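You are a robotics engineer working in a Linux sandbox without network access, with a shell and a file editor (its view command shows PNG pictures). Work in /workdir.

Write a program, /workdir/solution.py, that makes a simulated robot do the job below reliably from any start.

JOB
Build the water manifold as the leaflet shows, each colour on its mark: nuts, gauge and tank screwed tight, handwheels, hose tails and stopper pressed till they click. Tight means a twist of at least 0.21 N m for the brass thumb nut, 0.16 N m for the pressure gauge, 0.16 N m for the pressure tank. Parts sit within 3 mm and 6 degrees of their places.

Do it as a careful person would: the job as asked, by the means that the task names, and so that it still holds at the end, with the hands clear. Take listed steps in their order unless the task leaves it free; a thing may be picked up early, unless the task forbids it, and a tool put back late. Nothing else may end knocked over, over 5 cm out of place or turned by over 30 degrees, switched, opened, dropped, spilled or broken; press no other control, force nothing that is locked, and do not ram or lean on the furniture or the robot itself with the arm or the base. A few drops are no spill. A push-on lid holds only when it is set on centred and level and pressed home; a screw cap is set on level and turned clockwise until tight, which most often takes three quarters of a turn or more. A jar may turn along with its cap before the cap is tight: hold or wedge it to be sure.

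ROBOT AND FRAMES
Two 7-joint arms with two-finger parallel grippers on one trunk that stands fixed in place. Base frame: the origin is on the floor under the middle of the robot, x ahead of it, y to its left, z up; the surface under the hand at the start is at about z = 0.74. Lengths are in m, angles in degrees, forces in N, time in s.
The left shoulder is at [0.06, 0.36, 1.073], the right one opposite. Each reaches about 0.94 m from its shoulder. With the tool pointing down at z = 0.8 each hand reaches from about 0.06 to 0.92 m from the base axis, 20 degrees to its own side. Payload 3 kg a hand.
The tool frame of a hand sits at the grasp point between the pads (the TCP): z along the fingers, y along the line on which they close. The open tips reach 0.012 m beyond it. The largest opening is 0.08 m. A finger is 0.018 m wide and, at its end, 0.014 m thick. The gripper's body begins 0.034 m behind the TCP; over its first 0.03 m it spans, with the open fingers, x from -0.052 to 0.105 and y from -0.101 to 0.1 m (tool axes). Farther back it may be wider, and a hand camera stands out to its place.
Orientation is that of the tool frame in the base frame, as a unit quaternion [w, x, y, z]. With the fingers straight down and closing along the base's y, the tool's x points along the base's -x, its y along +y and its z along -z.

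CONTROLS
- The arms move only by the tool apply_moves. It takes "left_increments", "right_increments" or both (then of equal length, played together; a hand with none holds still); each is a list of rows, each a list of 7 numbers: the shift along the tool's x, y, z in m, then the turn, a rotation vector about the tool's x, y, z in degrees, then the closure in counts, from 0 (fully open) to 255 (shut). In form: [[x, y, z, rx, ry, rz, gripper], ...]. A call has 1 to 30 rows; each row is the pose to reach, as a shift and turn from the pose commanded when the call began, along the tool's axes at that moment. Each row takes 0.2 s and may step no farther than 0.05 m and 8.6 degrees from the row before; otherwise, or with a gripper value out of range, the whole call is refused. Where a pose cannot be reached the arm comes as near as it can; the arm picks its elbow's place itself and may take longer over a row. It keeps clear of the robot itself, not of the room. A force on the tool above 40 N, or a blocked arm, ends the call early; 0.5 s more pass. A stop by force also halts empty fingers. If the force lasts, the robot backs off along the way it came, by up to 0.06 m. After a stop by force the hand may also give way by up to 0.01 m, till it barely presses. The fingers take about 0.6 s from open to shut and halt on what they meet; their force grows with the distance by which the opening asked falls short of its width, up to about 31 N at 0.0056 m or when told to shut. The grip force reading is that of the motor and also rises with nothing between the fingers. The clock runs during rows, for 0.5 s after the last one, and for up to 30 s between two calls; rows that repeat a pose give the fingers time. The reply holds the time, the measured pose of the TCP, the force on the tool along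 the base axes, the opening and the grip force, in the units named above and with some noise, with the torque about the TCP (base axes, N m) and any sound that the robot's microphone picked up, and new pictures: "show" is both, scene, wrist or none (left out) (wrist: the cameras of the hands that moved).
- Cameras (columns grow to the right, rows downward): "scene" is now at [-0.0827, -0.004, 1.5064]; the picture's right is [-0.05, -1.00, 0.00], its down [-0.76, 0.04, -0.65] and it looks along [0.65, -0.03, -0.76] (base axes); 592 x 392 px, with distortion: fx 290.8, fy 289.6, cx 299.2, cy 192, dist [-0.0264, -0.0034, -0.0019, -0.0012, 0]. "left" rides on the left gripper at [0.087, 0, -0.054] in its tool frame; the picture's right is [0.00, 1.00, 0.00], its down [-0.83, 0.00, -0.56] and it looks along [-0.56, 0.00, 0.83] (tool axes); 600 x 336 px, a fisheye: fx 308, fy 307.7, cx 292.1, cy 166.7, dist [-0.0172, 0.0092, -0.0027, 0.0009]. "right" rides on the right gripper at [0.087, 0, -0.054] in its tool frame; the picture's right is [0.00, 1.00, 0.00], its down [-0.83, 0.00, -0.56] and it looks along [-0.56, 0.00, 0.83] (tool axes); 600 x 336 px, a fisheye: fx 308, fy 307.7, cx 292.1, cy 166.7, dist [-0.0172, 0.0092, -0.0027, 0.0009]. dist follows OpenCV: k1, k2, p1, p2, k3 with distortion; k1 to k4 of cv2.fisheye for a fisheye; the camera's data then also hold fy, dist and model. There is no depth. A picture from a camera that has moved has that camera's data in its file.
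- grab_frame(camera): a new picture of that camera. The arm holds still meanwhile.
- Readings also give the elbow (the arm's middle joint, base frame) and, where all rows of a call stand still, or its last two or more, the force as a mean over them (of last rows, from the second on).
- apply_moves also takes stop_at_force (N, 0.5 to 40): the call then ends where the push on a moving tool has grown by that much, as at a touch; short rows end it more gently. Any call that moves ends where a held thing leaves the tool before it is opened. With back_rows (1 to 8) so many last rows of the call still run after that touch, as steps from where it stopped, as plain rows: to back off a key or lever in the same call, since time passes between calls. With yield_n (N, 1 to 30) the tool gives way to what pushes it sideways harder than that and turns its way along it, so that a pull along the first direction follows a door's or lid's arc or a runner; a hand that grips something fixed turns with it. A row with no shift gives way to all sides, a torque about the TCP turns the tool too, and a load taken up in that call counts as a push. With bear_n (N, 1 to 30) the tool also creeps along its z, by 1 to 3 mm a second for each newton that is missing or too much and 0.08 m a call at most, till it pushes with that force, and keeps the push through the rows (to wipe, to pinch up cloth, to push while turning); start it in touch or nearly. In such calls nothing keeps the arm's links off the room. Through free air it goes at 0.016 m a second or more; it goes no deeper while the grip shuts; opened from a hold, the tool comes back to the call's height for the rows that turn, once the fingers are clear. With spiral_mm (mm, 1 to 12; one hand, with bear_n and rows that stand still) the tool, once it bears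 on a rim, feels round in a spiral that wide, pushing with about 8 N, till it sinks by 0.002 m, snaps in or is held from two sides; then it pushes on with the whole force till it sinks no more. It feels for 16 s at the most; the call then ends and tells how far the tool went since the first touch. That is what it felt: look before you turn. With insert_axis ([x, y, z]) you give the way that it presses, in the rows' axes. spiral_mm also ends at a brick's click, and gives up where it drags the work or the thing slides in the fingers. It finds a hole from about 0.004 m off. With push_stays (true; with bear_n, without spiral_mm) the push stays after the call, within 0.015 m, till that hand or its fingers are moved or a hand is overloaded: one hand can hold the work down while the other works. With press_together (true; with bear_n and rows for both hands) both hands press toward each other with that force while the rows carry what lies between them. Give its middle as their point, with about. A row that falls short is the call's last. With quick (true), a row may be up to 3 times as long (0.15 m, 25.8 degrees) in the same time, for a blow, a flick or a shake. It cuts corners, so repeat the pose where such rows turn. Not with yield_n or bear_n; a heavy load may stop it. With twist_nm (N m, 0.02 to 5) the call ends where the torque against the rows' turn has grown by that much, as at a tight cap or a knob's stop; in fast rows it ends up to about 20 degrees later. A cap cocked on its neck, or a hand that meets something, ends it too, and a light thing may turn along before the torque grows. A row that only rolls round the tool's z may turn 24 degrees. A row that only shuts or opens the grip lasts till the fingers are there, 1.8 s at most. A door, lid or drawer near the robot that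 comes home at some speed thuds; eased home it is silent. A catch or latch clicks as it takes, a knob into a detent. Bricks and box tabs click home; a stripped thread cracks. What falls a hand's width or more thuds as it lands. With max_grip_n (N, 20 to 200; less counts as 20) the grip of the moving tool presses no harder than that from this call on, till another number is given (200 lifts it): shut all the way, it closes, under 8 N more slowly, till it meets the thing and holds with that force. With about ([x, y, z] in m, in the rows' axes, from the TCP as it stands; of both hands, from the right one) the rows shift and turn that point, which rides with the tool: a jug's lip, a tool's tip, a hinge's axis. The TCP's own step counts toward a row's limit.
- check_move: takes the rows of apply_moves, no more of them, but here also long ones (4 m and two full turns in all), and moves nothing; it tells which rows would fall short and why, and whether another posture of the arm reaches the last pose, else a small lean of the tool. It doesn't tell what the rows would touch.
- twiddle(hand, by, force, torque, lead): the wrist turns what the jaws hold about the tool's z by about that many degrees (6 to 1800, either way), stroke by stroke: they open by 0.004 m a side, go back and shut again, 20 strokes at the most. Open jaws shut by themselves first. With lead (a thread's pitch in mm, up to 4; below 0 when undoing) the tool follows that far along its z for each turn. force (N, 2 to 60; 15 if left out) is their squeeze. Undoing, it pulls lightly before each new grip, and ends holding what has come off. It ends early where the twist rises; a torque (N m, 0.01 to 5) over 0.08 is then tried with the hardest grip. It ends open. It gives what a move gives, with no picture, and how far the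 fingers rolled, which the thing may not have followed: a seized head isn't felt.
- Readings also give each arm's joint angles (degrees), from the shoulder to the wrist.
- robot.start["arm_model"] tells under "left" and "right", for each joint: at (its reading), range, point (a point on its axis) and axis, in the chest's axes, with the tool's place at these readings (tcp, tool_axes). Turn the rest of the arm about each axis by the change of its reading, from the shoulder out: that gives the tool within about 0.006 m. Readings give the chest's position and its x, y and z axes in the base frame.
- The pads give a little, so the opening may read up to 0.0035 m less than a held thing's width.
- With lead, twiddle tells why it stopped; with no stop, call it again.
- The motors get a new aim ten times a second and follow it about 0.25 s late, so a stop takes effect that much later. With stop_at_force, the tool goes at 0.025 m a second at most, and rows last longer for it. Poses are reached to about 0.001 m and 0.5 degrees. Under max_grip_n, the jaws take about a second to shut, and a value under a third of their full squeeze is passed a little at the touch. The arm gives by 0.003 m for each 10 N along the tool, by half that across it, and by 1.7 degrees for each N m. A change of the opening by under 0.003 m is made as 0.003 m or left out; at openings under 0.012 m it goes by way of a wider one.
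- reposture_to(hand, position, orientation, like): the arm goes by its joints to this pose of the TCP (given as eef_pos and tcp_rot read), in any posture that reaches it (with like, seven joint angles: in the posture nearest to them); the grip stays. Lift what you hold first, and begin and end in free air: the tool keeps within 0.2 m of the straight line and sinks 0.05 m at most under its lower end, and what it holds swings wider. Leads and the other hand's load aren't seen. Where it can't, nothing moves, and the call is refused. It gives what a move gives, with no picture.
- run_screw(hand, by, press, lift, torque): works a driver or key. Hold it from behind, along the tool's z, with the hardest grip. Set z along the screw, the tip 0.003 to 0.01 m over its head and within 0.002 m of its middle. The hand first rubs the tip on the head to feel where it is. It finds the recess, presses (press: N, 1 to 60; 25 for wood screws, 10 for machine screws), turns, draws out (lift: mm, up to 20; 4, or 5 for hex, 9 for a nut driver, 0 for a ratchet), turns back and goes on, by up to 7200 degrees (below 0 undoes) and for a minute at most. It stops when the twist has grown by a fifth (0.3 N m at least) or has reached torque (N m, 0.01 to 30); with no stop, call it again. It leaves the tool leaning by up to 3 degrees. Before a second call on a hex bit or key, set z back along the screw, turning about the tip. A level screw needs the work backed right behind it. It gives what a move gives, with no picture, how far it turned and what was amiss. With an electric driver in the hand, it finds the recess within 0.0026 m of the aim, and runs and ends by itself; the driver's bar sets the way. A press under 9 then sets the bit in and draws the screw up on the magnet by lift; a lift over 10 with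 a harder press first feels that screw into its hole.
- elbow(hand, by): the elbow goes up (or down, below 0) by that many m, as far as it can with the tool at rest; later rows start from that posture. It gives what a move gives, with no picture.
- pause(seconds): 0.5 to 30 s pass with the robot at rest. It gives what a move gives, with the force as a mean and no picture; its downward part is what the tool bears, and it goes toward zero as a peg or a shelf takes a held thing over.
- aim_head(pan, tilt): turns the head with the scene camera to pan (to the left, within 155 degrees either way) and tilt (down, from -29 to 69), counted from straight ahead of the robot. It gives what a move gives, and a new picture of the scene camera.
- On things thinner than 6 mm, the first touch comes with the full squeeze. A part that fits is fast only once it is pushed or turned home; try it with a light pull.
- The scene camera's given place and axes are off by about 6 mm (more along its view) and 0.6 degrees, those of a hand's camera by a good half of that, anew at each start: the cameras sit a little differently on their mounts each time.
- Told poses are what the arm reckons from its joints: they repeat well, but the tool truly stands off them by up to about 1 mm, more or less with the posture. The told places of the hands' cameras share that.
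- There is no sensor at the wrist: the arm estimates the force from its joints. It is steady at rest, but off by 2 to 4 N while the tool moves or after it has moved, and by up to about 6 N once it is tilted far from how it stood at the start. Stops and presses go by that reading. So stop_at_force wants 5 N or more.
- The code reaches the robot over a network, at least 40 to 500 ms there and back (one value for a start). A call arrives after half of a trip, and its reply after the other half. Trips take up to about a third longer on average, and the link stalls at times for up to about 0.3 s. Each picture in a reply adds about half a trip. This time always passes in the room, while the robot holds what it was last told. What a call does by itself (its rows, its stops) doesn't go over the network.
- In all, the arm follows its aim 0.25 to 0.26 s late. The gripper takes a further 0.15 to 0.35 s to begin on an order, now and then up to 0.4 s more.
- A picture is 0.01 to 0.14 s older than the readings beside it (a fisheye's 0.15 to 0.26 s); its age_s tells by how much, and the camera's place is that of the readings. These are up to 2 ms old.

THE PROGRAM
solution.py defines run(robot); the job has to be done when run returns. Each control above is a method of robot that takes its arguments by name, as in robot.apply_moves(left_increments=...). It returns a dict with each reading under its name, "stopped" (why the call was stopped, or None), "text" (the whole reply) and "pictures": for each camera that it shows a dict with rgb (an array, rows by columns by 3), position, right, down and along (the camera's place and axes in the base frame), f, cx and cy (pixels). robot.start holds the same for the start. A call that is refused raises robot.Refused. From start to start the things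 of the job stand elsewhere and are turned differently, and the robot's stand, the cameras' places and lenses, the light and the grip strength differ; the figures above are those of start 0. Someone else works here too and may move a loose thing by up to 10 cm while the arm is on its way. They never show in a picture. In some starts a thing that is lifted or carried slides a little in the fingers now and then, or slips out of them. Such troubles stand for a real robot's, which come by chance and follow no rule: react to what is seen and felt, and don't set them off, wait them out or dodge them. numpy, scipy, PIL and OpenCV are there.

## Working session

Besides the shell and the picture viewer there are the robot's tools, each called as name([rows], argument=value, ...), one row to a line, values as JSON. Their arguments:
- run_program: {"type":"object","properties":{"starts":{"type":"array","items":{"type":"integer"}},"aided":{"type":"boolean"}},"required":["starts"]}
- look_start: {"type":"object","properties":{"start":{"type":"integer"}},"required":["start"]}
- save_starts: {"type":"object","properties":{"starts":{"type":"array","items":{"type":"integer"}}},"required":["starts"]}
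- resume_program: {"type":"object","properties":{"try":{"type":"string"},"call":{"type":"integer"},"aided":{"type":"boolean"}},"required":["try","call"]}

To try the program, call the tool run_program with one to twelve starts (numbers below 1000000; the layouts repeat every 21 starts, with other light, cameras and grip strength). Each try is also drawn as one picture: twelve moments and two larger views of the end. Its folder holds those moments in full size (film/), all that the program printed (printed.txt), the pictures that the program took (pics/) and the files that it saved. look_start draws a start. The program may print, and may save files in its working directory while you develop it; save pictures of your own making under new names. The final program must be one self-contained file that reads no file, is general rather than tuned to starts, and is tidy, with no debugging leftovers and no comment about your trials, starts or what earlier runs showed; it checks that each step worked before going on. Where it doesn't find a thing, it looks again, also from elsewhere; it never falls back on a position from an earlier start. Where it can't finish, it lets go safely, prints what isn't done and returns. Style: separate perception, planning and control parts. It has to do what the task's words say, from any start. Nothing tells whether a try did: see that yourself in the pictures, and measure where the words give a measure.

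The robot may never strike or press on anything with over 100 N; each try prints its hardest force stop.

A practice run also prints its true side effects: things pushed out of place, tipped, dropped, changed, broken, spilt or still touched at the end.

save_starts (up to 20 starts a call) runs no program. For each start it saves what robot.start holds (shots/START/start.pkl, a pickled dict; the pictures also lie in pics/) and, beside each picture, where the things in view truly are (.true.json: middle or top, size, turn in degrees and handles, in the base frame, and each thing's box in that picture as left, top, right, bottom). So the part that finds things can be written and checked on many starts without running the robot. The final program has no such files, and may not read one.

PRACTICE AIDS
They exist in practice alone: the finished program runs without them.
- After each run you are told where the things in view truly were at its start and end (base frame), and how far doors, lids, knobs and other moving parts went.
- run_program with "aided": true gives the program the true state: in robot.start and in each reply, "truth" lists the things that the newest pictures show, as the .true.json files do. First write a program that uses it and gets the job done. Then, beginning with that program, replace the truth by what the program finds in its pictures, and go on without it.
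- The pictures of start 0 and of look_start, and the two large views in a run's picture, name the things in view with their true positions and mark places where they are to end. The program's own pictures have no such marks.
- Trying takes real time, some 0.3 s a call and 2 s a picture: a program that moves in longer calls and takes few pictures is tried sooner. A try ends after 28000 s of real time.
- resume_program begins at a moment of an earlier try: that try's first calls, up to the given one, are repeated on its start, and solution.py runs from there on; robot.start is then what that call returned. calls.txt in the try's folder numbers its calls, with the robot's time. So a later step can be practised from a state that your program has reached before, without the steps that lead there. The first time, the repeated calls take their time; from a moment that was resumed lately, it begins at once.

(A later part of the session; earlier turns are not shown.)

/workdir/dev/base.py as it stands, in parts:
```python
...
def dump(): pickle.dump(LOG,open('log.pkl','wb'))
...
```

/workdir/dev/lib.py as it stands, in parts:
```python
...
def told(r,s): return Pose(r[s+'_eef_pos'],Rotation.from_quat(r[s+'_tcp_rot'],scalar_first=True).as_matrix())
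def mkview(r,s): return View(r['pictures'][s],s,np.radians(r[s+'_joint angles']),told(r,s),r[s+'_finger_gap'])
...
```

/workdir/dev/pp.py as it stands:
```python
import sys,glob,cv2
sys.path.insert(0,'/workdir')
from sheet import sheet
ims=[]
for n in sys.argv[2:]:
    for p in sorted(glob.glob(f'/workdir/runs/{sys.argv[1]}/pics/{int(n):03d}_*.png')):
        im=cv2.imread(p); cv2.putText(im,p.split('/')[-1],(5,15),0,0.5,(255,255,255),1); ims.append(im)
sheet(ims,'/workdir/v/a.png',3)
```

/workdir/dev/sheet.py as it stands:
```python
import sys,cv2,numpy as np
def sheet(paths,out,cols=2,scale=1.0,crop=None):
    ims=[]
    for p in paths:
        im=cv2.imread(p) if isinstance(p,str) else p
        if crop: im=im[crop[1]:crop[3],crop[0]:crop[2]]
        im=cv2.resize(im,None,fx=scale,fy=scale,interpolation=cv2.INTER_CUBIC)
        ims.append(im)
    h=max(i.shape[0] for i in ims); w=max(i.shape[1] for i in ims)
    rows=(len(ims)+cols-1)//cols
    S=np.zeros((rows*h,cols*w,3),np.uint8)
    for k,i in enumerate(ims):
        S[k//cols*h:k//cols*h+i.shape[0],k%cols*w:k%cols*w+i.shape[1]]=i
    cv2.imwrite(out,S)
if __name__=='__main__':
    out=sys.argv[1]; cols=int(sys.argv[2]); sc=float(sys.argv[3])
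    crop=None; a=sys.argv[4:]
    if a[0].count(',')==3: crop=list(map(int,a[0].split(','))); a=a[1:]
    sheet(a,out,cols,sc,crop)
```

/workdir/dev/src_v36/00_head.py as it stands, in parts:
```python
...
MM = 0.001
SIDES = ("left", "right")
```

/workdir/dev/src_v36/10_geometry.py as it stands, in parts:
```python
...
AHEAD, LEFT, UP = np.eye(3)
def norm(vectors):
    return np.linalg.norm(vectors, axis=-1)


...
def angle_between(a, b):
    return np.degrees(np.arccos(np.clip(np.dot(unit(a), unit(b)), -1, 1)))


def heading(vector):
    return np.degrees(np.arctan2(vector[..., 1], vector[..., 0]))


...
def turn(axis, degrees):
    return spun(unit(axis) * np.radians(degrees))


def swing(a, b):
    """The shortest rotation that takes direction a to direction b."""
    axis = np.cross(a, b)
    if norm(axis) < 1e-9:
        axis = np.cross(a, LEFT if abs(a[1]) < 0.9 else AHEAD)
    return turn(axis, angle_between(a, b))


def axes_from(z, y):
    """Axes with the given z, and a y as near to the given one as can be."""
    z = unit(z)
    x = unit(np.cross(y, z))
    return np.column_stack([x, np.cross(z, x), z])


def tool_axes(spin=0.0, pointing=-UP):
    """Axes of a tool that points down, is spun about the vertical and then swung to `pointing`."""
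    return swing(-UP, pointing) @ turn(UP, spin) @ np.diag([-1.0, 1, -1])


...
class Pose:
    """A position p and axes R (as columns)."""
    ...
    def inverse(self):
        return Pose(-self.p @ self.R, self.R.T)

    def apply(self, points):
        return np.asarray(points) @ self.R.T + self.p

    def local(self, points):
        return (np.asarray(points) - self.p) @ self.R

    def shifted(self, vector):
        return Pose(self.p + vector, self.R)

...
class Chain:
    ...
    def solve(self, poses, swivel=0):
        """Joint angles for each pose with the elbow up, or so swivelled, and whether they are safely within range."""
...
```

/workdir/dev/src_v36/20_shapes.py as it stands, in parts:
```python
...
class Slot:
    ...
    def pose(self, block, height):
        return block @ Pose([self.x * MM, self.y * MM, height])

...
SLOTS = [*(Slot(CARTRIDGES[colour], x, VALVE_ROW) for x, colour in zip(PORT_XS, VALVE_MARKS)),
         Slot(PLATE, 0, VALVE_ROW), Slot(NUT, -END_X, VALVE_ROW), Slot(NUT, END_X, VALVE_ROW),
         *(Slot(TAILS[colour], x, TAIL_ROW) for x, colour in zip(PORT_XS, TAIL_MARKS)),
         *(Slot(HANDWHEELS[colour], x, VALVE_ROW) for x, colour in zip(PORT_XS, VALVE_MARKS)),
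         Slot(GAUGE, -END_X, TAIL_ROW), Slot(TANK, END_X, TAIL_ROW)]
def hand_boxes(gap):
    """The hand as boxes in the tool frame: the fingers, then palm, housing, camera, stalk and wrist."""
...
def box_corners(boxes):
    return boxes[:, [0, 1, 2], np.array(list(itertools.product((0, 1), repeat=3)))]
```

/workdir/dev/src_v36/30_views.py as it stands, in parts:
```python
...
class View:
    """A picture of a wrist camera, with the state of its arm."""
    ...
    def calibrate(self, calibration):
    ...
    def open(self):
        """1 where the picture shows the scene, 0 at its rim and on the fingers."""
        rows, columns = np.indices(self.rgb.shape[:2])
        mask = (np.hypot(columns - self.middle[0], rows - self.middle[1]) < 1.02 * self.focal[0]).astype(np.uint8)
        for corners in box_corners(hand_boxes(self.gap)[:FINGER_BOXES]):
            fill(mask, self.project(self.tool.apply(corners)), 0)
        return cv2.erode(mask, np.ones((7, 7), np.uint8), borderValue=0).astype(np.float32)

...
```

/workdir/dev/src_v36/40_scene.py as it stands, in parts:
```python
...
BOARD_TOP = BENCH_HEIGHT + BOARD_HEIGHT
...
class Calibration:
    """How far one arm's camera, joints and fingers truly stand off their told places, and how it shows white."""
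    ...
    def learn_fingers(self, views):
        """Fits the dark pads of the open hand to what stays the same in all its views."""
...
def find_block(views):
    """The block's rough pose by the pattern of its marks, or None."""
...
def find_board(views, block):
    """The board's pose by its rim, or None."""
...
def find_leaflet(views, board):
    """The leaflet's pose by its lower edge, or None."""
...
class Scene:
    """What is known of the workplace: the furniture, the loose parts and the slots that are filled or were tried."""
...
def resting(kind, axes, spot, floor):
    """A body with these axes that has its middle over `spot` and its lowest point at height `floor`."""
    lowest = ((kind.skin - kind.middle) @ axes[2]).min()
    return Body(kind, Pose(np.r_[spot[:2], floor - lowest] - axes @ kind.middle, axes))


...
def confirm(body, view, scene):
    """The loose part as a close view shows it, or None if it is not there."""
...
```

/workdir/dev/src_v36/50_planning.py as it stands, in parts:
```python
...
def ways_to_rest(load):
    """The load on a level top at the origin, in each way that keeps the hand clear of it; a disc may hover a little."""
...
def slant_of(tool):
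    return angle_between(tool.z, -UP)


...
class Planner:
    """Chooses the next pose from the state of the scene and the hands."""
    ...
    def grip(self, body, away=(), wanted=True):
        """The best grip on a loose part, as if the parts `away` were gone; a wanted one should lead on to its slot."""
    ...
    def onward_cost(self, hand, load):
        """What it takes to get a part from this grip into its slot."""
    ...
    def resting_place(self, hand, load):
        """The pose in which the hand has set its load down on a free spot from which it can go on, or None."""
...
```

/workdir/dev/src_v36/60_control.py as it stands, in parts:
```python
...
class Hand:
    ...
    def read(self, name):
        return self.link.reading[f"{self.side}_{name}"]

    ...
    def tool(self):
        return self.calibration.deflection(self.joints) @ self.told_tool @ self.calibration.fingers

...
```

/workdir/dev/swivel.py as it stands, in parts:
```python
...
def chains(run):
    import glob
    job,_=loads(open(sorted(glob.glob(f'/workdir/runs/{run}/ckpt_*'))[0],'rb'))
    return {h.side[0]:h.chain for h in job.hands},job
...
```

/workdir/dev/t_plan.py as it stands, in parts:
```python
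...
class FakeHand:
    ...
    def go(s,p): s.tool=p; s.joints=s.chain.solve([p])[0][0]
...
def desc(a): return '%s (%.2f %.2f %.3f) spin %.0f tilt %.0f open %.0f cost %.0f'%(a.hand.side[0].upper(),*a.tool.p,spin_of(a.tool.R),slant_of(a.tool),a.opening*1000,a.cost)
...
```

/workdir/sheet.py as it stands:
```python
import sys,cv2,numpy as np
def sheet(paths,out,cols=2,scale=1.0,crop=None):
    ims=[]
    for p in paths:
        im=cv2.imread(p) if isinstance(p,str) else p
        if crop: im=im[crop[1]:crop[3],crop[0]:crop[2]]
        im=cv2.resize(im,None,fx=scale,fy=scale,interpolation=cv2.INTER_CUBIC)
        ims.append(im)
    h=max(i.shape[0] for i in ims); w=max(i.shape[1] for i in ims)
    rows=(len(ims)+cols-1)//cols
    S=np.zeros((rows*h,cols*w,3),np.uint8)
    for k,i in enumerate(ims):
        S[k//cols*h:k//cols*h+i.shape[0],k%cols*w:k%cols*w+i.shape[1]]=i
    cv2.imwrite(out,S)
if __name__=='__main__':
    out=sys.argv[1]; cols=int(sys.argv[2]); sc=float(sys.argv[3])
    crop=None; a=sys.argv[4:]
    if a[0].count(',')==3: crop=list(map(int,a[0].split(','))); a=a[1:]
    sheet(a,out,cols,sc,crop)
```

View /workdir/v/a.png

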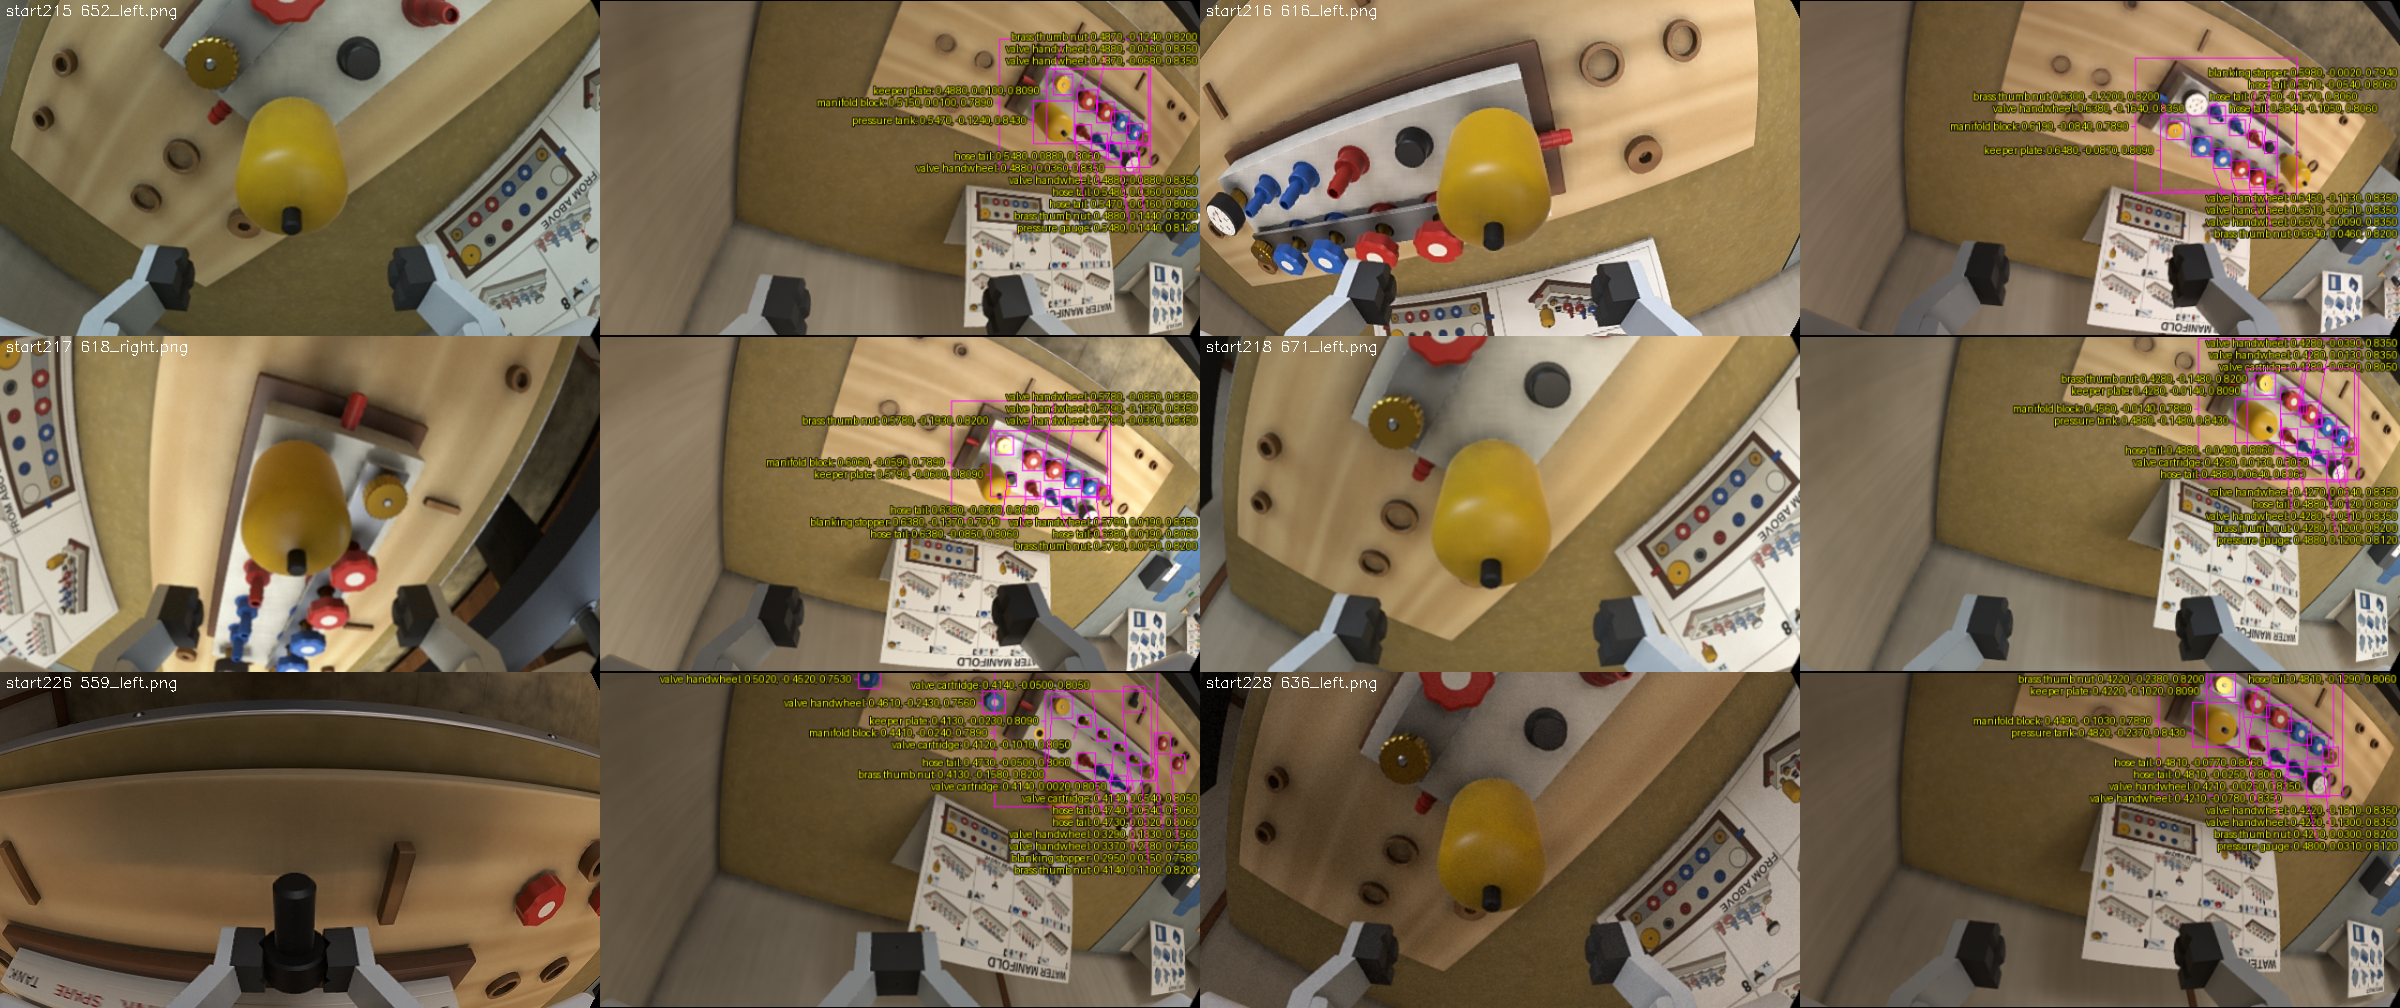

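run_program(starts=[247,268,234,229,230,232])

```text
start 247: the program ran to its end; ended at 1284 s after 583 calls; force stops 0; side effects: none; picture: runs/038_start247/film.png
truly, at the start (base frame, m): manifold block middle [0.442, -0.024, 0.789], turned -90.0 degrees; valve cartridge middle [0.577, -0.494, 0.756], turned -88.0 degrees; valve cartridge middle [0.29, -0.219, 0.779], turned -32.0 degrees; valve cartridge middle [0.651, 0.317, 0.755], turned 85.0 degrees; valve cartridge middle [0.55, 0.374, 0.779], turned -15.0 degrees; keeper plate middle [0.312, -0.024, 0.759], turned -90.0 degrees; valve handwheel middle [0.502, -0.451, 0.753], turned 141.0 degrees; hose tail middle [0.483, -0.291, 0.759], turned -15.0 degrees; valve handwheel middle [0.461, -0.242, 0.756], turned -21.0 degrees; hose tail middle [0.464, -0.392, 0.759], turned -91.0 degrees; valve handwheel middle [0.328, 0.183, 0.756], turned 167.0 degrees; hose tail middle [0.272, 0.165, 0.76], turned -141.0 degrees; valve handwheel middle [0.336, 0.278, 0.756], turned -164.0 degrees; blanking stopper middle [0.277, 0.362, 0.758], turned -90.0 degrees; brass thumb nut middle [0.478, 0.352, 0.757], turned 100.0 degrees; brass thumb nut middle [0.311, -0.412, 0.757], turned -158.0 degrees
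truly, at the end (base frame, m): manifold block middle [0.439, -0.022, 0.789], turned -90.0 degrees; valve cartridge middle [0.411, 0.003, 0.805], turned 21.0 degrees; valve cartridge middle [0.41, 0.056, 0.805], turned 2.0 degrees; valve cartridge middle [0.412, -0.048, 0.805], turned -78.0 degrees; keeper plate middle [0.411, -0.022, 0.809], turned -90.0 degrees; valve handwheel middle [0.411, 0.003, 0.835], turned 20.0 degrees; hose tail middle [0.47, 0.056, 0.806], turned -152.0 degrees; valve handwheel middle [0.41, 0.056, 0.835], turned 72.0 degrees; hose tail middle [0.471, 0.004, 0.806], turned -153.0 degrees; valve handwheel middle [0.412, -0.048, 0.835], turned 160.0 degrees; hose tail middle [0.472, -0.049, 0.806], turned 122.0 degrees; valve handwheel middle [0.412, -0.1, 0.835], turned -168.0 degrees; blanking stopper middle [0.471, -0.1, 0.794], turned 140.0 degrees; brass thumb nut middle [0.41, 0.112, 0.82], turned 96.0 degrees; brass thumb nut middle [0.412, -0.156, 0.82], turned -62.0 degrees; pressure gauge middle [0.47, 0.112, 0.812], turned -22.0 degrees
The blue cartridge at -78 mm along the block is on its seat.
The blue cartridge at -26 mm along the block is on its seat.
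The red cartridge at +26 mm along the block is on its seat.
The red cartridge at +78 mm along the block is on its seat.
The keeper plate at +0 mm along the block is on its seat.
The thumb nut at -134 mm along the block is tight.
The thumb nut at +134 mm along the block is tight.
The blue hose tail at -78 mm along the block is clicked home.
The blue hose tail at -26 mm along the block is clicked home.
The red hose tail at +26 mm along the block is on its seat.
The blanking stopper at +78 mm along the block is clicked home.
The blue handwheel at -78 mm along the block is clicked home.
The blue handwheel at -26 mm along the block is clicked home.
The red handwheel at +26 mm along the block is clicked home.
The red handwheel at +78 mm along the block is clicked home.
The pressure gauge at -134 mm along the block is tight.
The pressure tank at +134 mm along the block is tight.
The manifold is built.

start 268: the program ran to its end; ended at 1607 s after 601 calls; force stops 0; side effects: none; picture: runs/038_start268/film.png
truly, at the start (base frame, m): manifold block middle [0.442, -0.024, 0.789], turned -90.0 degrees; valve cartridge middle [0.577, -0.494, 0.756], turned -88.0 degrees; valve cartridge middle [0.29, -0.219, 0.779], turned -32.0 degrees; valve cartridge middle [0.651, 0.317, 0.755], turned 85.0 degrees; valve cartridge middle [0.55, 0.374, 0.779], turned -15.0 degrees; keeper plate middle [0.312, -0.024, 0.759], turned -90.0 degrees; valve handwheel middle [0.502, -0.451, 0.753], turned 141.0 degrees; hose tail middle [0.483, -0.291, 0.759], turned -15.0 degrees; valve handwheel middle [0.461, -0.242, 0.756], turned -21.0 degrees; hose tail middle [0.464, -0.392, 0.759], turned -91.0 degrees; valve handwheel middle [0.328, 0.183, 0.756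], turned 167.0 degrees; hose tail middle [0.272, 0.165, 0.76], turned -141.0 degrees; valve handwheel middle [0.336, 0.278, 0.756], turned -164.0 degrees; blanking stopper middle [0.277, 0.362, 0.758], turned -90.0 degrees; brass thumb nut middle [0.478, 0.352, 0.757], turned 100.0 degrees; brass thumb nut middle [0.311, -0.412, 0.757], turned -158.0 degrees
truly, at the end (base frame, m): manifold block middle [0.439, -0.024, 0.789], turned -89.0 degrees; valve cartridge middle [0.411, 0.002, 0.805], turned 29.0 degrees; valve cartridge middle [0.412, -0.051, 0.805], turned -80.0 degrees; keeper plate middle [0.412, -0.023, 0.809], turned -89.0 degrees; valve handwheel middle [0.411, 0.002, 0.835], turned -85.0 degrees; hose tail middle [0.47, 0.054, 0.806], turned -144.0 degrees; valve handwheel middle [0.41, 0.053, 0.835], turned 6.0 degrees; hose tail middle [0.471, 0.002, 0.806], turned -157.0 degrees; valve handwheel middle [0.412, -0.051, 0.835], turned 172.0 degrees; hose tail middle [0.472, -0.05, 0.806], turned 177.0 degrees; valve handwheel middle [0.413, -0.103, 0.835], turned 148.0 degrees; blanking stopper middle [0.472, -0.102, 0.794], turned 118.0 degrees; brass thumb nut middle [0.409, 0.109, 0.82], turned 91.0 degrees; brass thumb nut middle [0.413, -0.159, 0.82], turned -43.0 degrees; pressure gauge middle [0.469, 0.11, 0.812], turned -15.0 degrees; pressure tank middle [0.473, -0.158, 0.843], turned 1.0 degrees
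The blue cartridge at -78 mm along the block is on its seat.
The blue cartridge at -26 mm along the block is on its seat.
The red cartridge at +26 mm along the block is on its seat.
Setback: the red cartridge slipped out of the hand.
The red cartridge at +78 mm along the block is on its seat.
The keeper plate at +0 mm along the block is on its seat.
The thumb nut at -134 mm along the block is tight.
Setback: the fingers missed the thumb nut.
The thumb nut at +134 mm along the block is tight.
The blue hose tail at -78 mm along the block is clicked home.
The blue hose tail at -26 mm along the block is clicked home.
The red hose tail at +26 mm along the block is clicked home.
The blanking stopper at +78 mm along the block is clicked home.
The blue handwheel at -78 mm along the block is clicked home.
The blue handwheel at -26 mm along the block is clicked home.
The red handwheel at +26 mm along the block is clicked home.
The red handwheel at +78 mm along the block is clicked home.
The pressure gauge at -134 mm along the block is tight.
The pressure tank at +134 mm along the block is tight.
The manifold is built.

start 234: the program ran to its end; ended at 1360 s after 632 calls; force stops 0; side effects: wm outlet3 on the floor; picture: runs/038_start234/film.png
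truly, at the start (base frame, m): manifold block middle [0.455, 0.04, 0.789], turned -90.0 degrees; valve cartridge middle [0.448, -0.427, 0.756], turned -18.0 degrees; valve cartridge middle [0.48, -0.239, 0.779], turned 171.0 degrees; valve cartridge middle [0.323, 0.43, 0.779], turned 35.0 degrees; valve cartridge middle [0.495, 0.355, 0.779], turned -74.0 degrees; keeper plate middle [0.325, 0.04, 0.759], turned -90.0 degrees; valve handwheel middle [0.423, -0.205, 0.756], turned 28.0 degrees; hose tail middle [0.4, -0.399, 0.751], turned -168.0 degrees; valve handwheel middle [0.384, -0.306, 0.756], turned -52.0 degrees; hose tail middle [0.324, -0.153, 0.759], turned -144.0 degrees; valve handwheel middle [0.26, 0.273, 0.751], turned 84.0 degrees; hose tail middle [0.452, 0.454, 0.759], turned -108.0 degrees; valve handwheel middle [0.322, 0.246, 0.756], turned 83.0 degrees; blanking stopper middle [0.31, 0.319, 0.758], turned 135.0 degrees; brass thumb nut middle [0.598, 0.454, 0.757], turned 75.0 degrees; brass thumb nut middle [0.532, -0.349, 0.757], turned -57.0 degrees
truly, at the end (base frame, m): manifold block middle [0.454, 0.041, 0.789], turned -90.0 degrees; valve cartridge middle [0.426, 0.068, 0.805], turned 51.0 degrees; valve cartridge middle [0.427, 0.119, 0.805], turned -171.0 degrees; valve cartridge middle [0.425, -0.036, 0.805], turned -98.0 degrees; valve cartridge middle [0.426, 0.016, 0.805], turned -135.0 degrees; keeper plate middle [0.426, 0.042, 0.809], turned -90.0 degrees; valve handwheel middle [0.423, -0.204, 0.756], turned 28.0 degrees; hose tail middle [0.486, 0.119, 0.806], turned -178.0 degrees; valve handwheel middle [0.384, -0.305, 0.756], turned -52.0 degrees; hose tail middle [0.486, 0.067, 0.806], turned -149.0 degrees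; valve handwheel middle [0.258, 0.274, 0.75], turned 83.0 degrees; hose tail middle [0.486, 0.015, 0.806], turned 175.0 degrees; valve handwheel middle [0.322, 0.248, 0.756], turned 83.0 degrees; blanking stopper middle [0.169, 0.176, 0.009], turned -47.0 degrees; brass thumb nut middle [0.426, 0.175, 0.82], turned 46.0 degrees; brass thumb nut middle [0.425, -0.093, 0.82], turned -18.0 degrees
The blue cartridge at -78 mm along the block is on its seat.
The blue cartridge at -26 mm along the block is on its seat.
The red cartridge at +26 mm along the block is on its seat.
Setback: the red cartridge does not show where it was.
Setback: the red cartridge does not show where it was.
Setback: the red cartridge slipped out of the hand.
The red cartridge at +78 mm along the block is on its seat.
The keeper plate at +0 mm along the block is on its seat.
Setback: the thumb nut slipped out of the hand.
The thumb nut at -134 mm along the block is tight.
The thumb nut at +134 mm along the block is tight.
The blue hose tail at -78 mm along the block is clicked home.
The blue hose tail at -26 mm along the block is clicked home.
The red hose tail at +26 mm along the block is clicked home.
Setback: the blanking stopper slipped out of the hand.
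Stopped: the bench does not show what is needed.
Not done: blanking stopper at +78 mm along the block; blue handwheel at -78 mm along the block; blue handwheel at -26 mm along the block; red handwheel at +26 mm along the block; red handwheel at +78 mm along the block; pressure gauge at -134 mm along the block; pressure tank at +134 mm along the block.

start 229: the program ran to its end; ended at 1305 s after 553 calls; force stops 0; side effects: none; picture: runs/038_start229/film.png
truly, at the start (base frame, m): manifold block middle [0.496, -0.087, 0.789], turned -90.0 degrees; valve cartridge middle [0.514, -0.5, 0.779], turned 49.0 degrees; valve cartridge middle [0.526, -0.312, 0.779], turned -49.0 degrees; valve cartridge middle [0.41, 0.145, 0.779], turned 33.0 degrees; valve cartridge middle [0.477, 0.311, 0.779], turned 171.0 degrees; keeper plate middle [0.366, -0.086, 0.759], turned -90.0 degrees; valve handwheel middle [0.327, -0.275, 0.756], turned -62.0 degrees; hose tail middle [0.325, -0.141, 0.759], turned 19.0 degrees; valve handwheel middle [0.467, -0.305, 0.756], turned -85.0 degrees; hose tail middle [0.569, -0.473, 0.759], turned 95.0 degrees; valve handwheel middle [0.438, 0.243, 0.756], turned 41.0 degrees; hose tail middle [0.373, 0.199, 0.759], turned -130.0 degrees; valve handwheel middle [0.311, 0.093, 0.753], turned 102.0 degrees; blanking stopper middle [0.501, 0.204, 0.758], turned 94.0 degrees; brass thumb nut middle [0.332, 0.313, 0.757], turned 48.0 degrees; brass thumb nut middle [0.621, -0.473, 0.757], turned 133.0 degrees
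truly, at the end (base frame, m): manifold block middle [0.493, -0.084, 0.789], turned -91.0 degrees; valve cartridge middle [0.465, -0.057, 0.805], turned 132.0 degrees; valve cartridge middle [0.466, -0.006, 0.805], turned -22.0 degrees; valve cartridge middle [0.464, -0.109, 0.805], turned 21.0 degrees; keeper plate middle [0.465, -0.083, 0.809], turned -91.0 degrees; valve handwheel middle [0.465, -0.057, 0.835], turned -34.0 degrees; hose tail middle [0.526, -0.006, 0.806], turned 147.0 degrees; valve handwheel middle [0.466, -0.006, 0.835], turned -73.0 degrees; hose tail middle [0.525, -0.058, 0.806], turned 171.0 degrees; valve handwheel middle [0.464, -0.109, 0.835], turned -4.0 degrees; hose tail middle [0.524, -0.11, 0.806], turned -154.0 degrees; valve handwheel middle [0.464, -0.161, 0.835], turned -39.0 degrees; blanking stopper middle [0.523, -0.162, 0.794], turned -165.0 degrees; brass thumb nut middle [0.463, -0.217, 0.82], turned -110.0 degrees; brass thumb nut middle [0.467, 0.051, 0.82], turned 143.0 degrees; pressure gauge middle [0.527, 0.05, 0.812], turned 35.0 degrees
The blue cartridge at -78 mm along the block is on its seat.
The blue cartridge at -26 mm along the block is on its seat.
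The red cartridge at +26 mm along the block is on its seat.
The red cartridge at +78 mm along the block is on its seat.
The keeper plate at +0 mm along the block is on its seat.
The thumb nut at -134 mm along the block is tight.
The thumb nut at +134 mm along the block is tight.
The blue hose tail at -78 mm along the block is clicked home.
The blue hose tail at -26 mm along the block is clicked home.
The red hose tail at +26 mm along the block is clicked home.
The blanking stopper at +78 mm along the block is clicked home.
The blue handwheel at -78 mm along the block is clicked home.
The blue handwheel at -26 mm along the block is clicked home.
The red handwheel at +26 mm along the block is clicked home.
The red handwheel at +78 mm along the block is clicked home.
The pressure gauge at -134 mm along the block is tight.
The pressure tank at +134 mm along the block is tight.
The manifold is built.

start 230: the program ran to its end; ended at 690 s after 290 calls; force stops 0; side effects: wm outlet0 is still touched; picture: runs/038_start230/film.png
truly, at the start (base frame, m): manifold block middle [0.505, -0.11, 0.789], turned -90.0 degrees; valve cartridge middle [0.422, -0.518, 0.779], turned 48.0 degrees; valve cartridge middle [0.48, -0.332, 0.779], turned -103.0 degrees; valve cartridge middle [0.622, 0.247, 0.779], turned -156.0 degrees; valve cartridge middle [0.31, 0.23, 0.77], turned 88.0 degrees; keeper plate middle [0.375, -0.11, 0.759], turned -90.0 degrees; valve handwheel middle [0.42, -0.425, 0.756], turned 143.0 degrees; hose tail middle [0.36, -0.412, 0.759], turned -37.0 degrees; valve handwheel middle [0.574, -0.467, 0.756], turned 88.0 degrees; hose tail middle [0.482, -0.548, 0.751], turned -142.0 degrees; valve handwheel middle [0.308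, 0.121, 0.748], turned -136.0 degrees; hose tail middle [0.444, 0.249, 0.76], turned -13.0 degrees; valve handwheel middle [0.309, 0.008, 0.751], turned 143.0 degrees; blanking stopper middle [0.347, 0.072, 0.758], turned 82.0 degrees; brass thumb nut middle [0.53, 0.32, 0.75], turned 63.0 degrees; brass thumb nut middle [0.665, -0.507, 0.75], turned -47.0 degrees
truly, at the end (base frame, m): manifold block middle [0.503, -0.11, 0.789], turned -90.0 degrees; valve cartridge middle [0.475, -0.084, 0.805], turned 105.0 degrees; valve cartridge middle [0.476, -0.032, 0.805], turned -75.0 degrees; valve cartridge middle [0.475, -0.135, 0.805], turned 161.0 degrees; valve cartridge middle [0.475, -0.187, 0.805], turned -31.0 degrees; keeper plate middle [0.475, -0.108, 0.809], turned -91.0 degrees; valve handwheel middle [0.42, -0.425, 0.756], turned 143.0 degrees; hose tail middle [0.539, -0.402, 1.213], turned -176.0 degrees; valve handwheel middle [0.574, -0.467, 0.756], turned 88.0 degrees; hose tail middle [0.535, -0.032, 0.806], turned -108.0 degrees; valve handwheel middle [0.308, 0.121, 0.748], turned -136.0 degrees; hose tail middle [0.444, 0.249, 0.76], turned -13.0 degrees; valve handwheel middle [0.308, 0.008, 0.75], turned 143.0 degrees; blanking stopper middle [0.347, 0.072, 0.758], turned 82.0 degrees; brass thumb nut middle [0.474, -0.244, 0.82], turned -91.0 degrees; brass thumb nut middle [0.475, 0.024, 0.82], turned 54.0 degrees
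The blue cartridge at -78 mm along the block is on its seat.
The blue cartridge at -26 mm along the block is on its seat.
Setback: the red cartridge slipped out of the hand.
The red cartridge at +26 mm along the block is on its seat.
The red cartridge at +78 mm along the block is on its seat.
The keeper plate at +0 mm along the block is on its seat.
The thumb nut at -134 mm along the block is tight.
The thumb nut at +134 mm along the block is tight.
The blue hose tail at -78 mm along the block is clicked home.
Stopped: there is no free place for the blue hose tail.
The right hand could not get clear: there is no free place for the blue hose tail.
Not done: blue hose tail at -26 mm along the block; red hose tail at +26 mm along the block; blanking stopper at +78 mm along the block; blue handwheel at -78 mm along the block; blue handwheel at -26 mm along the block; red handwheel at +26 mm along the block; red handwheel at +78 mm along the block; pressure gauge at -134 mm along the block; pressure tank at +134 mm along the block.

start 232: the program ran to its end; ended at 1204 s after 537 calls; force stops 0; side effects: none; picture: runs/038_start232/film.png
truly, at the start (base frame, m): manifold block middle [0.578, 0.023, 0.789], turned -90.0 degrees; valve cartridge middle [0.363, -0.196, 0.77], turned -96.0 degrees; valve cartridge middle [0.567, -0.272, 0.779], turned -57.0 degrees; valve cartridge middle [0.502, 0.426, 0.779], turned 45.0 degrees; valve cartridge middle [0.578, 0.416, 0.779], turned 19.0 degrees; keeper plate middle [0.448, 0.022, 0.759], turned -90.0 degrees; valve handwheel middle [0.417, -0.164, 0.756], turned -165.0 degrees; hose tail middle [0.403, -0.261, 0.759], turned -32.0 degrees; valve handwheel middle [0.501, -0.352, 0.756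], turned 128.0 degrees; hose tail middle [0.652, -0.306, 0.76], turned 77.0 degrees; valve handwheel middle [0.389, 0.147, 0.753], turned -132.0 degrees; hose tail middle [0.402, 0.318, 0.76], turned -95.0 degrees; valve handwheel middle [0.662, 0.434, 0.756], turned 106.0 degrees; blanking stopper middle [0.363, 0.035, 0.749], turned 134.0 degrees; brass thumb nut middle [0.43, 0.416, 0.757], turned -43.0 degrees; brass thumb nut middle [0.561, -0.382, 0.757], turned 104.0 degrees
truly, at the end (base frame, m): manifold block middle [0.579, 0.022, 0.789], turned -90.0 degrees; valve cartridge middle [0.551, 0.048, 0.805], turned -36.0 degrees; valve cartridge middle [0.551, -0.055, 0.805], turned -7.0 degrees; valve cartridge middle [0.55, -0.004, 0.805], turned -14.0 degrees; keeper plate middle [0.551, 0.021, 0.809], turned -90.0 degrees; valve handwheel middle [0.55, 0.1, 0.835], turned -143.0 degrees; hose tail middle [0.61, 0.048, 0.806], turned 179.0 degrees; valve handwheel middle [0.551, 0.048, 0.835], turned -156.0 degrees; hose tail middle [0.61, 0.1, 0.806], turned 149.0 degrees; valve handwheel middle [0.551, -0.055, 0.835], turned -31.0 degrees; hose tail middle [0.611, -0.004, 0.806], turned 147.0 degrees; valve handwheel middle [0.55, -0.004, 0.835], turned 61.0 degrees; blanking stopper middle [0.611, -0.056, 0.794], turned 114.0 degrees; brass thumb nut middle [0.55, 0.156, 0.82], turned -31.0 degrees; brass thumb nut middle [0.551, -0.112, 0.82], turned 57.0 degrees; pressure gauge middle [0.61, 0.156, 0.812], turned 59.0 degrees
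The blue cartridge at -78 mm along the block is on its seat.
The blue cartridge at -26 mm along the block is on its seat.
The red cartridge at +26 mm along the block is on its seat.
The red cartridge at +78 mm along the block is on its seat.
The keeper plate at +0 mm along the block is on its seat.
The thumb nut at -134 mm along the block is tight.
The thumb nut at +134 mm along the block is tight.
The blue hose tail at -78 mm along the block is clicked home.
The blue hose tail at -26 mm along the block is clicked home.
The red hose tail at +26 mm along the block is clicked home.
The blanking stopper at +78 mm along the block is clicked home.
The blue handwheel at -78 mm along the block is clicked home.
The blue handwheel at -26 mm along the block is clicked home.
The red handwheel at +26 mm along the block is clicked home.
The red handwheel at +78 mm along the block is clicked home.
The pressure gauge at -134 mm along the block is tight.
The pressure tank at +134 mm along the block is tight.
The manifold is built.
```

```bash
cd /workdir; ls runs/038_start230/pics | grep png | tail -8 | tr '\n' ' '; echo; ls runs/038_start234/pics | grep png | sed -n 70,110p | tr '\n' ' '; echo; tail -14 runs/038_start230/calls.txt; python3 dev/pp.py 038_start230 $(ls runs/038_start230/pics | grep png | tail -6 | cut -c1-3)
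```

```text
284_left.png 292_right.png 300_right.png 302_left.png 312_left.png 313_left.png 319_left.png 328_right.png 
218_right.png 220_right.png 224_left.png 227_left.png 229_left.png 231_left.png 233_left.png 235_left.png 237_left.png 239_left.png 241_left.png 245_left.png 247_left.png 249_left.png 256_left.png 260_left.png 262_left.png 267_left.png 281_left.png 283_right.png 292_right.png 297_right.png 301_left.png 309_left.png 310_left.png 315_left.png 317_left.png 325_left.png 328_left.png 330_left.png 332_left.png 340_left.png 347_left.png 378_left.png 382_right.png 389_right.png 395_right.png 430_right.png 432_right.png 439_right.png 441_left.png 
277 657.4 s apply_moves
278 661.8 s apply_moves
279 663.0 s apply_moves
280 666.3 s check_move
281 670.0 s apply_moves
282 670.4 s check_move
283 673.8 s apply_moves
284 678.5 s check_move
285 679.9 s apply_moves
286 682.7 s apply_moves
287 684.8 s apply_moves
288 686.4 s apply_moves
289 686.8 s check_move
290 690.0 s apply_moves
```

View /workdir/v/a.png

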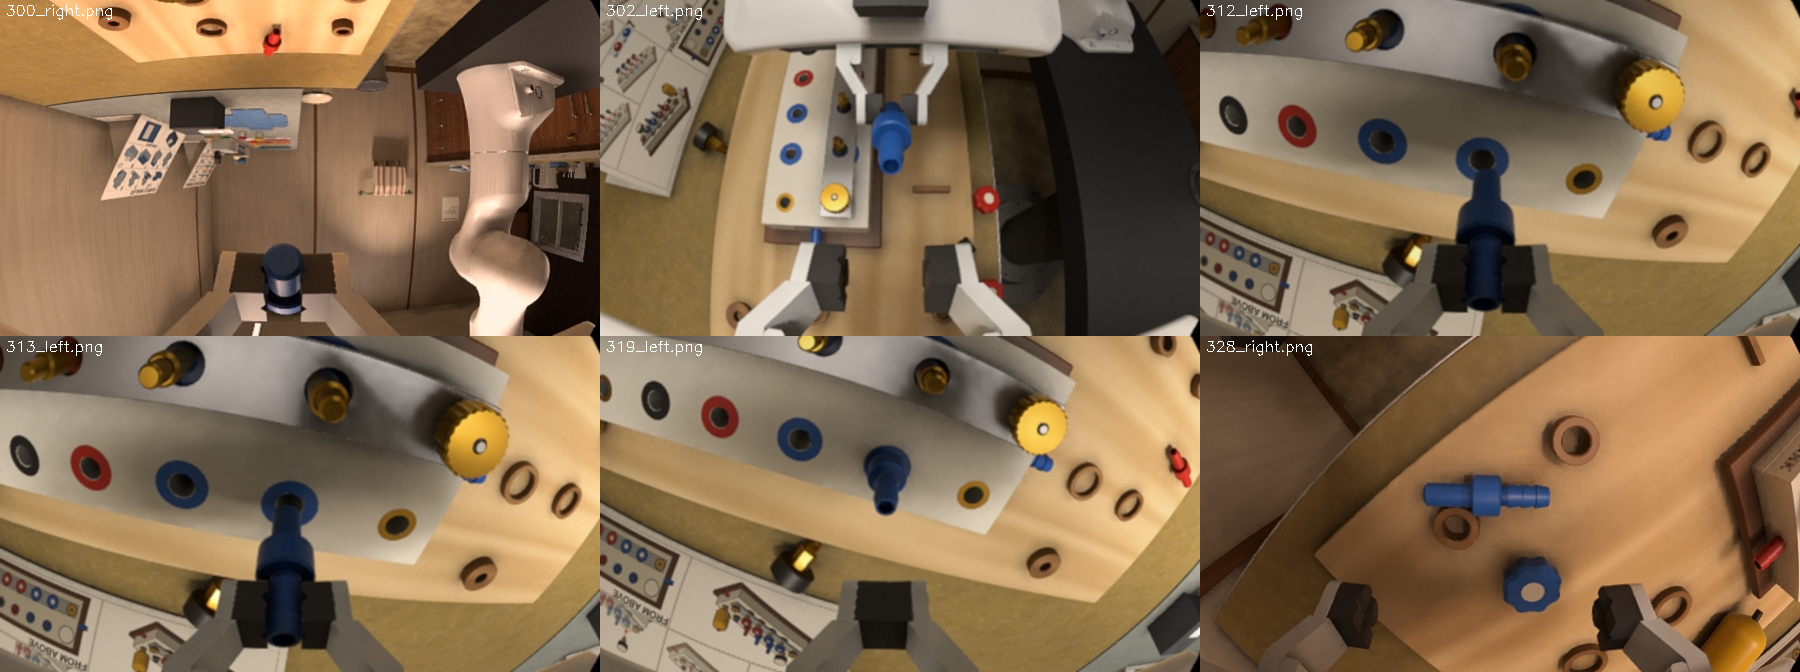

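save_starts(starts=[230,234])

```text
shots/230: start.pkl, pics/000_scene.true.json, pics/000_right.true.json, pics/000_left.true.json
shots/234: start.pkl, pics/000_scene.true.json, pics/000_right.true.json, pics/000_left.true.json
```

```bash
cd /workdir && cat > dev/t_r230.py <<'E'
exec(open('/workdir/dev/t_plan.py').read().split("if __name__")[0])
import json
d='/workdir/runs/038_start230/pics/'
S0=pickle.load(open('/workdir/shots/230/start.pkl','rb')); CH=chains(S0)
mount={s:told(S0,s).inverse()@mkview(S0,s).told for s in SIDES}
def getview(n,side,gap=0.08):
    p=json.load(open(d+'%03d_%s.json'%(n,side))); p['rgb']=cv2.imread(d+'%03d_%s.png'%(n,side))[:,:,::-1].copy()
    cam=Pose(p['position'],axes_from(p['along'],p['down'])); tool=cam@mount[side].inverse()
    return View(p,side,CH[side].solve([tool])[0][0],tool,gap)
names=[f[:-4].split('_') for f in sorted(os.listdir(d)) if f.endswith('png') and not f.startswith('000')][:20]
V=[getview(int(n),s) for n,s in names]
f='/workdir/dev/cal230.pkl'; C={k:Calibration(c) for k,c in CH.items()}
if not os.path.exists(f):
    block=find_block(V[:2]); V=V[2:]; close=[v for v in V if norm(v.pose.p-block.p)<0.36]
    fit=calibrate(C,close,block)
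    for side,c in C.items(): c.learn_fingers([v.calibrate(c) for v in V if v.side==side])
    V=[v.calibrate(C[v.side]) for v in V]; block=fit.body.pose; board=find_board(V,block); leaf=find_leaflet(V,board)
    pickle.dump((C,block,board,leaf),open(f,'wb'))
C,block,board,leaf=pickle.load(open(f,'rb'))
k=8; H=[FakeHand(s,CH[s]) for s in SIDES]; kind=SLOTS[k].kind
S=Scene(block,board,leaf,list(SLOTS[:k]),{s:0 for s in SLOTS[:k]},(),[])
v=getview(328,'right').calibrate(C['right'])
b=resting(kind,turn(UP,53)@turn(LEFT,90),(0.36,-0.412),BOARD_TOP); w=resting(SLOTS[11].kind,np.eye(3),(0.42,-0.425),BOARD_TOP); S.loose=[b,w]
b=confirm(b,v,S); S.loose=[b,w]; P=Planner(S,H); H[1].go(v.tool)
a=P.grip(b); print('centre',(b.centre*1000).round(1),'tilt %.1f'%b.tilt,desc(a),'load',(a.load.pose.p*1000).round(1),a.load.pose.z.round(2),'width',a.load.width,'onward',P.onward_cost(a.hand,a.load),flush=True)
load=a.load; S.loose=[w]; H[1].go(a.tool.shifted(0.03*UP)); H[1].load=load
print('ways',len(ways_to_rest(load)),kind.rests); r=P.resting_place(a.hand,load); print(r and desc(r))
axis, corners = tool_axes() @ load.pose.z, box_corners(hand_boxes(load.width + 10 * MM)).reshape(-1, 3)
for tilt in kind.rests:
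    if abs(angle_between(axis, UP) - tilt) < 48:
        body=resting(kind, swing(axis, turn(UP, heading(axis)) @ turn(LEFT, tilt) @ UP) @ tool_axes() @ load.pose.R, (0, 0), 0)
        t=body.pose@load.pose.inverse(); print(tilt,'lowest corner',body.pose.apply(load.pose.local(corners))[:, 2].min()*1000,'slant',slant_of(t))
E
timeout 100 python3 dev/t_r230.py; for r in 022 006 038; do for d in runs/${r}_start*; do echo -n "$(stat -c %y $d/printed.txt | cut -c12-19)/$(stat -c %y $d/pics/000_left.png| cut -c12-19)/$(stat -c %w $d| cut -c12-19) "; done; echo; done
```

```text
centre [ 360.6 -411.2  758.8] tilt 89.8 R (0.36 -0.41 0.765) spin -38 tilt 15 open 78 cost 74 load [  2.  -31.    7.3] [ 0.  1. -0.] width 0.06205081340947744 onward 60
ways 1 (0, 90, 180)
R (0.62 -0.17 0.766) spin 0 tilt 0 open 72 cost 1
90 lowest corner 5.149855125600308 slant 0.18747950643406708
14:44:15/00:00:00/14:38:10 14:42:26/00:00:00/14:38:11 14:45:26/00:00:00/14:38:55 14:45:28/00:00:00/14:38:53 14:44:42/00:00:00/14:38:09 14:45:45/00:00:00/14:39:55 14:45:47/00:00:00/14:40:00 14:45:44/00:00:00/14:40:01 14:45:51/00:00:00/14:40:05 14:45:15/00:00:00/14:38:55 14:45:12/00:00:00/14:38:53 14:43:18/00:00:00/14:38:10 
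07:08:11/00:00:00/07:06:30 07:08:09/00:00:00/07:06:28 07:09:34/00:00:00/07:08:00 07:09:02/00:00:00/07:07:10 07:08:11/00:00:00/07:06:28 07:09:33/00:00:00/07:07:58 07:08:17/00:00:00/07:06:29 07:09:35/00:00:00/07:07:56 07:08:56/00:00:00/07:07:11 07:09:33/00:00:00/07:07:59 07:08:57/00:00:00/07:07:10 07:09:04/00:00:00/07:07:10 
05:03:21/00:00:00/04:24:04 04:45:03/00:00:00/04:24:01 04:59:41/00:00:00/04:24:00 05:02:54/00:00:00/04:24:31 05:01:50/00:00:00/04:24:07 05:10:34/00:00:00/04:24:31 
```

```bash
cd /workdir && ls runs/038_start234/pics | grep png | sed -n 110,140p | tr '\n' ' '; python3 dev/pp.py 038_start234 $(ls runs/038_start234/pics | grep png | sed -n 110,121p | cut -c1-3)
```

```text
441_left.png 451_left.png 452_left.png 457_left.png 467_right.png 474_right.png 476_left.png 484_left.png 494_left.png 500_left.png 508_left.png 510_right.png 518_right.png 524_right.png 531_right.png 538_right.png 543_left.png 548_left.png 550_left.png 555_right.png 557_right.png 559_right.png 562_right.png 564_right.png 566_right.png 568_right.png 570_right.png 572_right.png 574_right.png 578_left.png 580_left.png 
```

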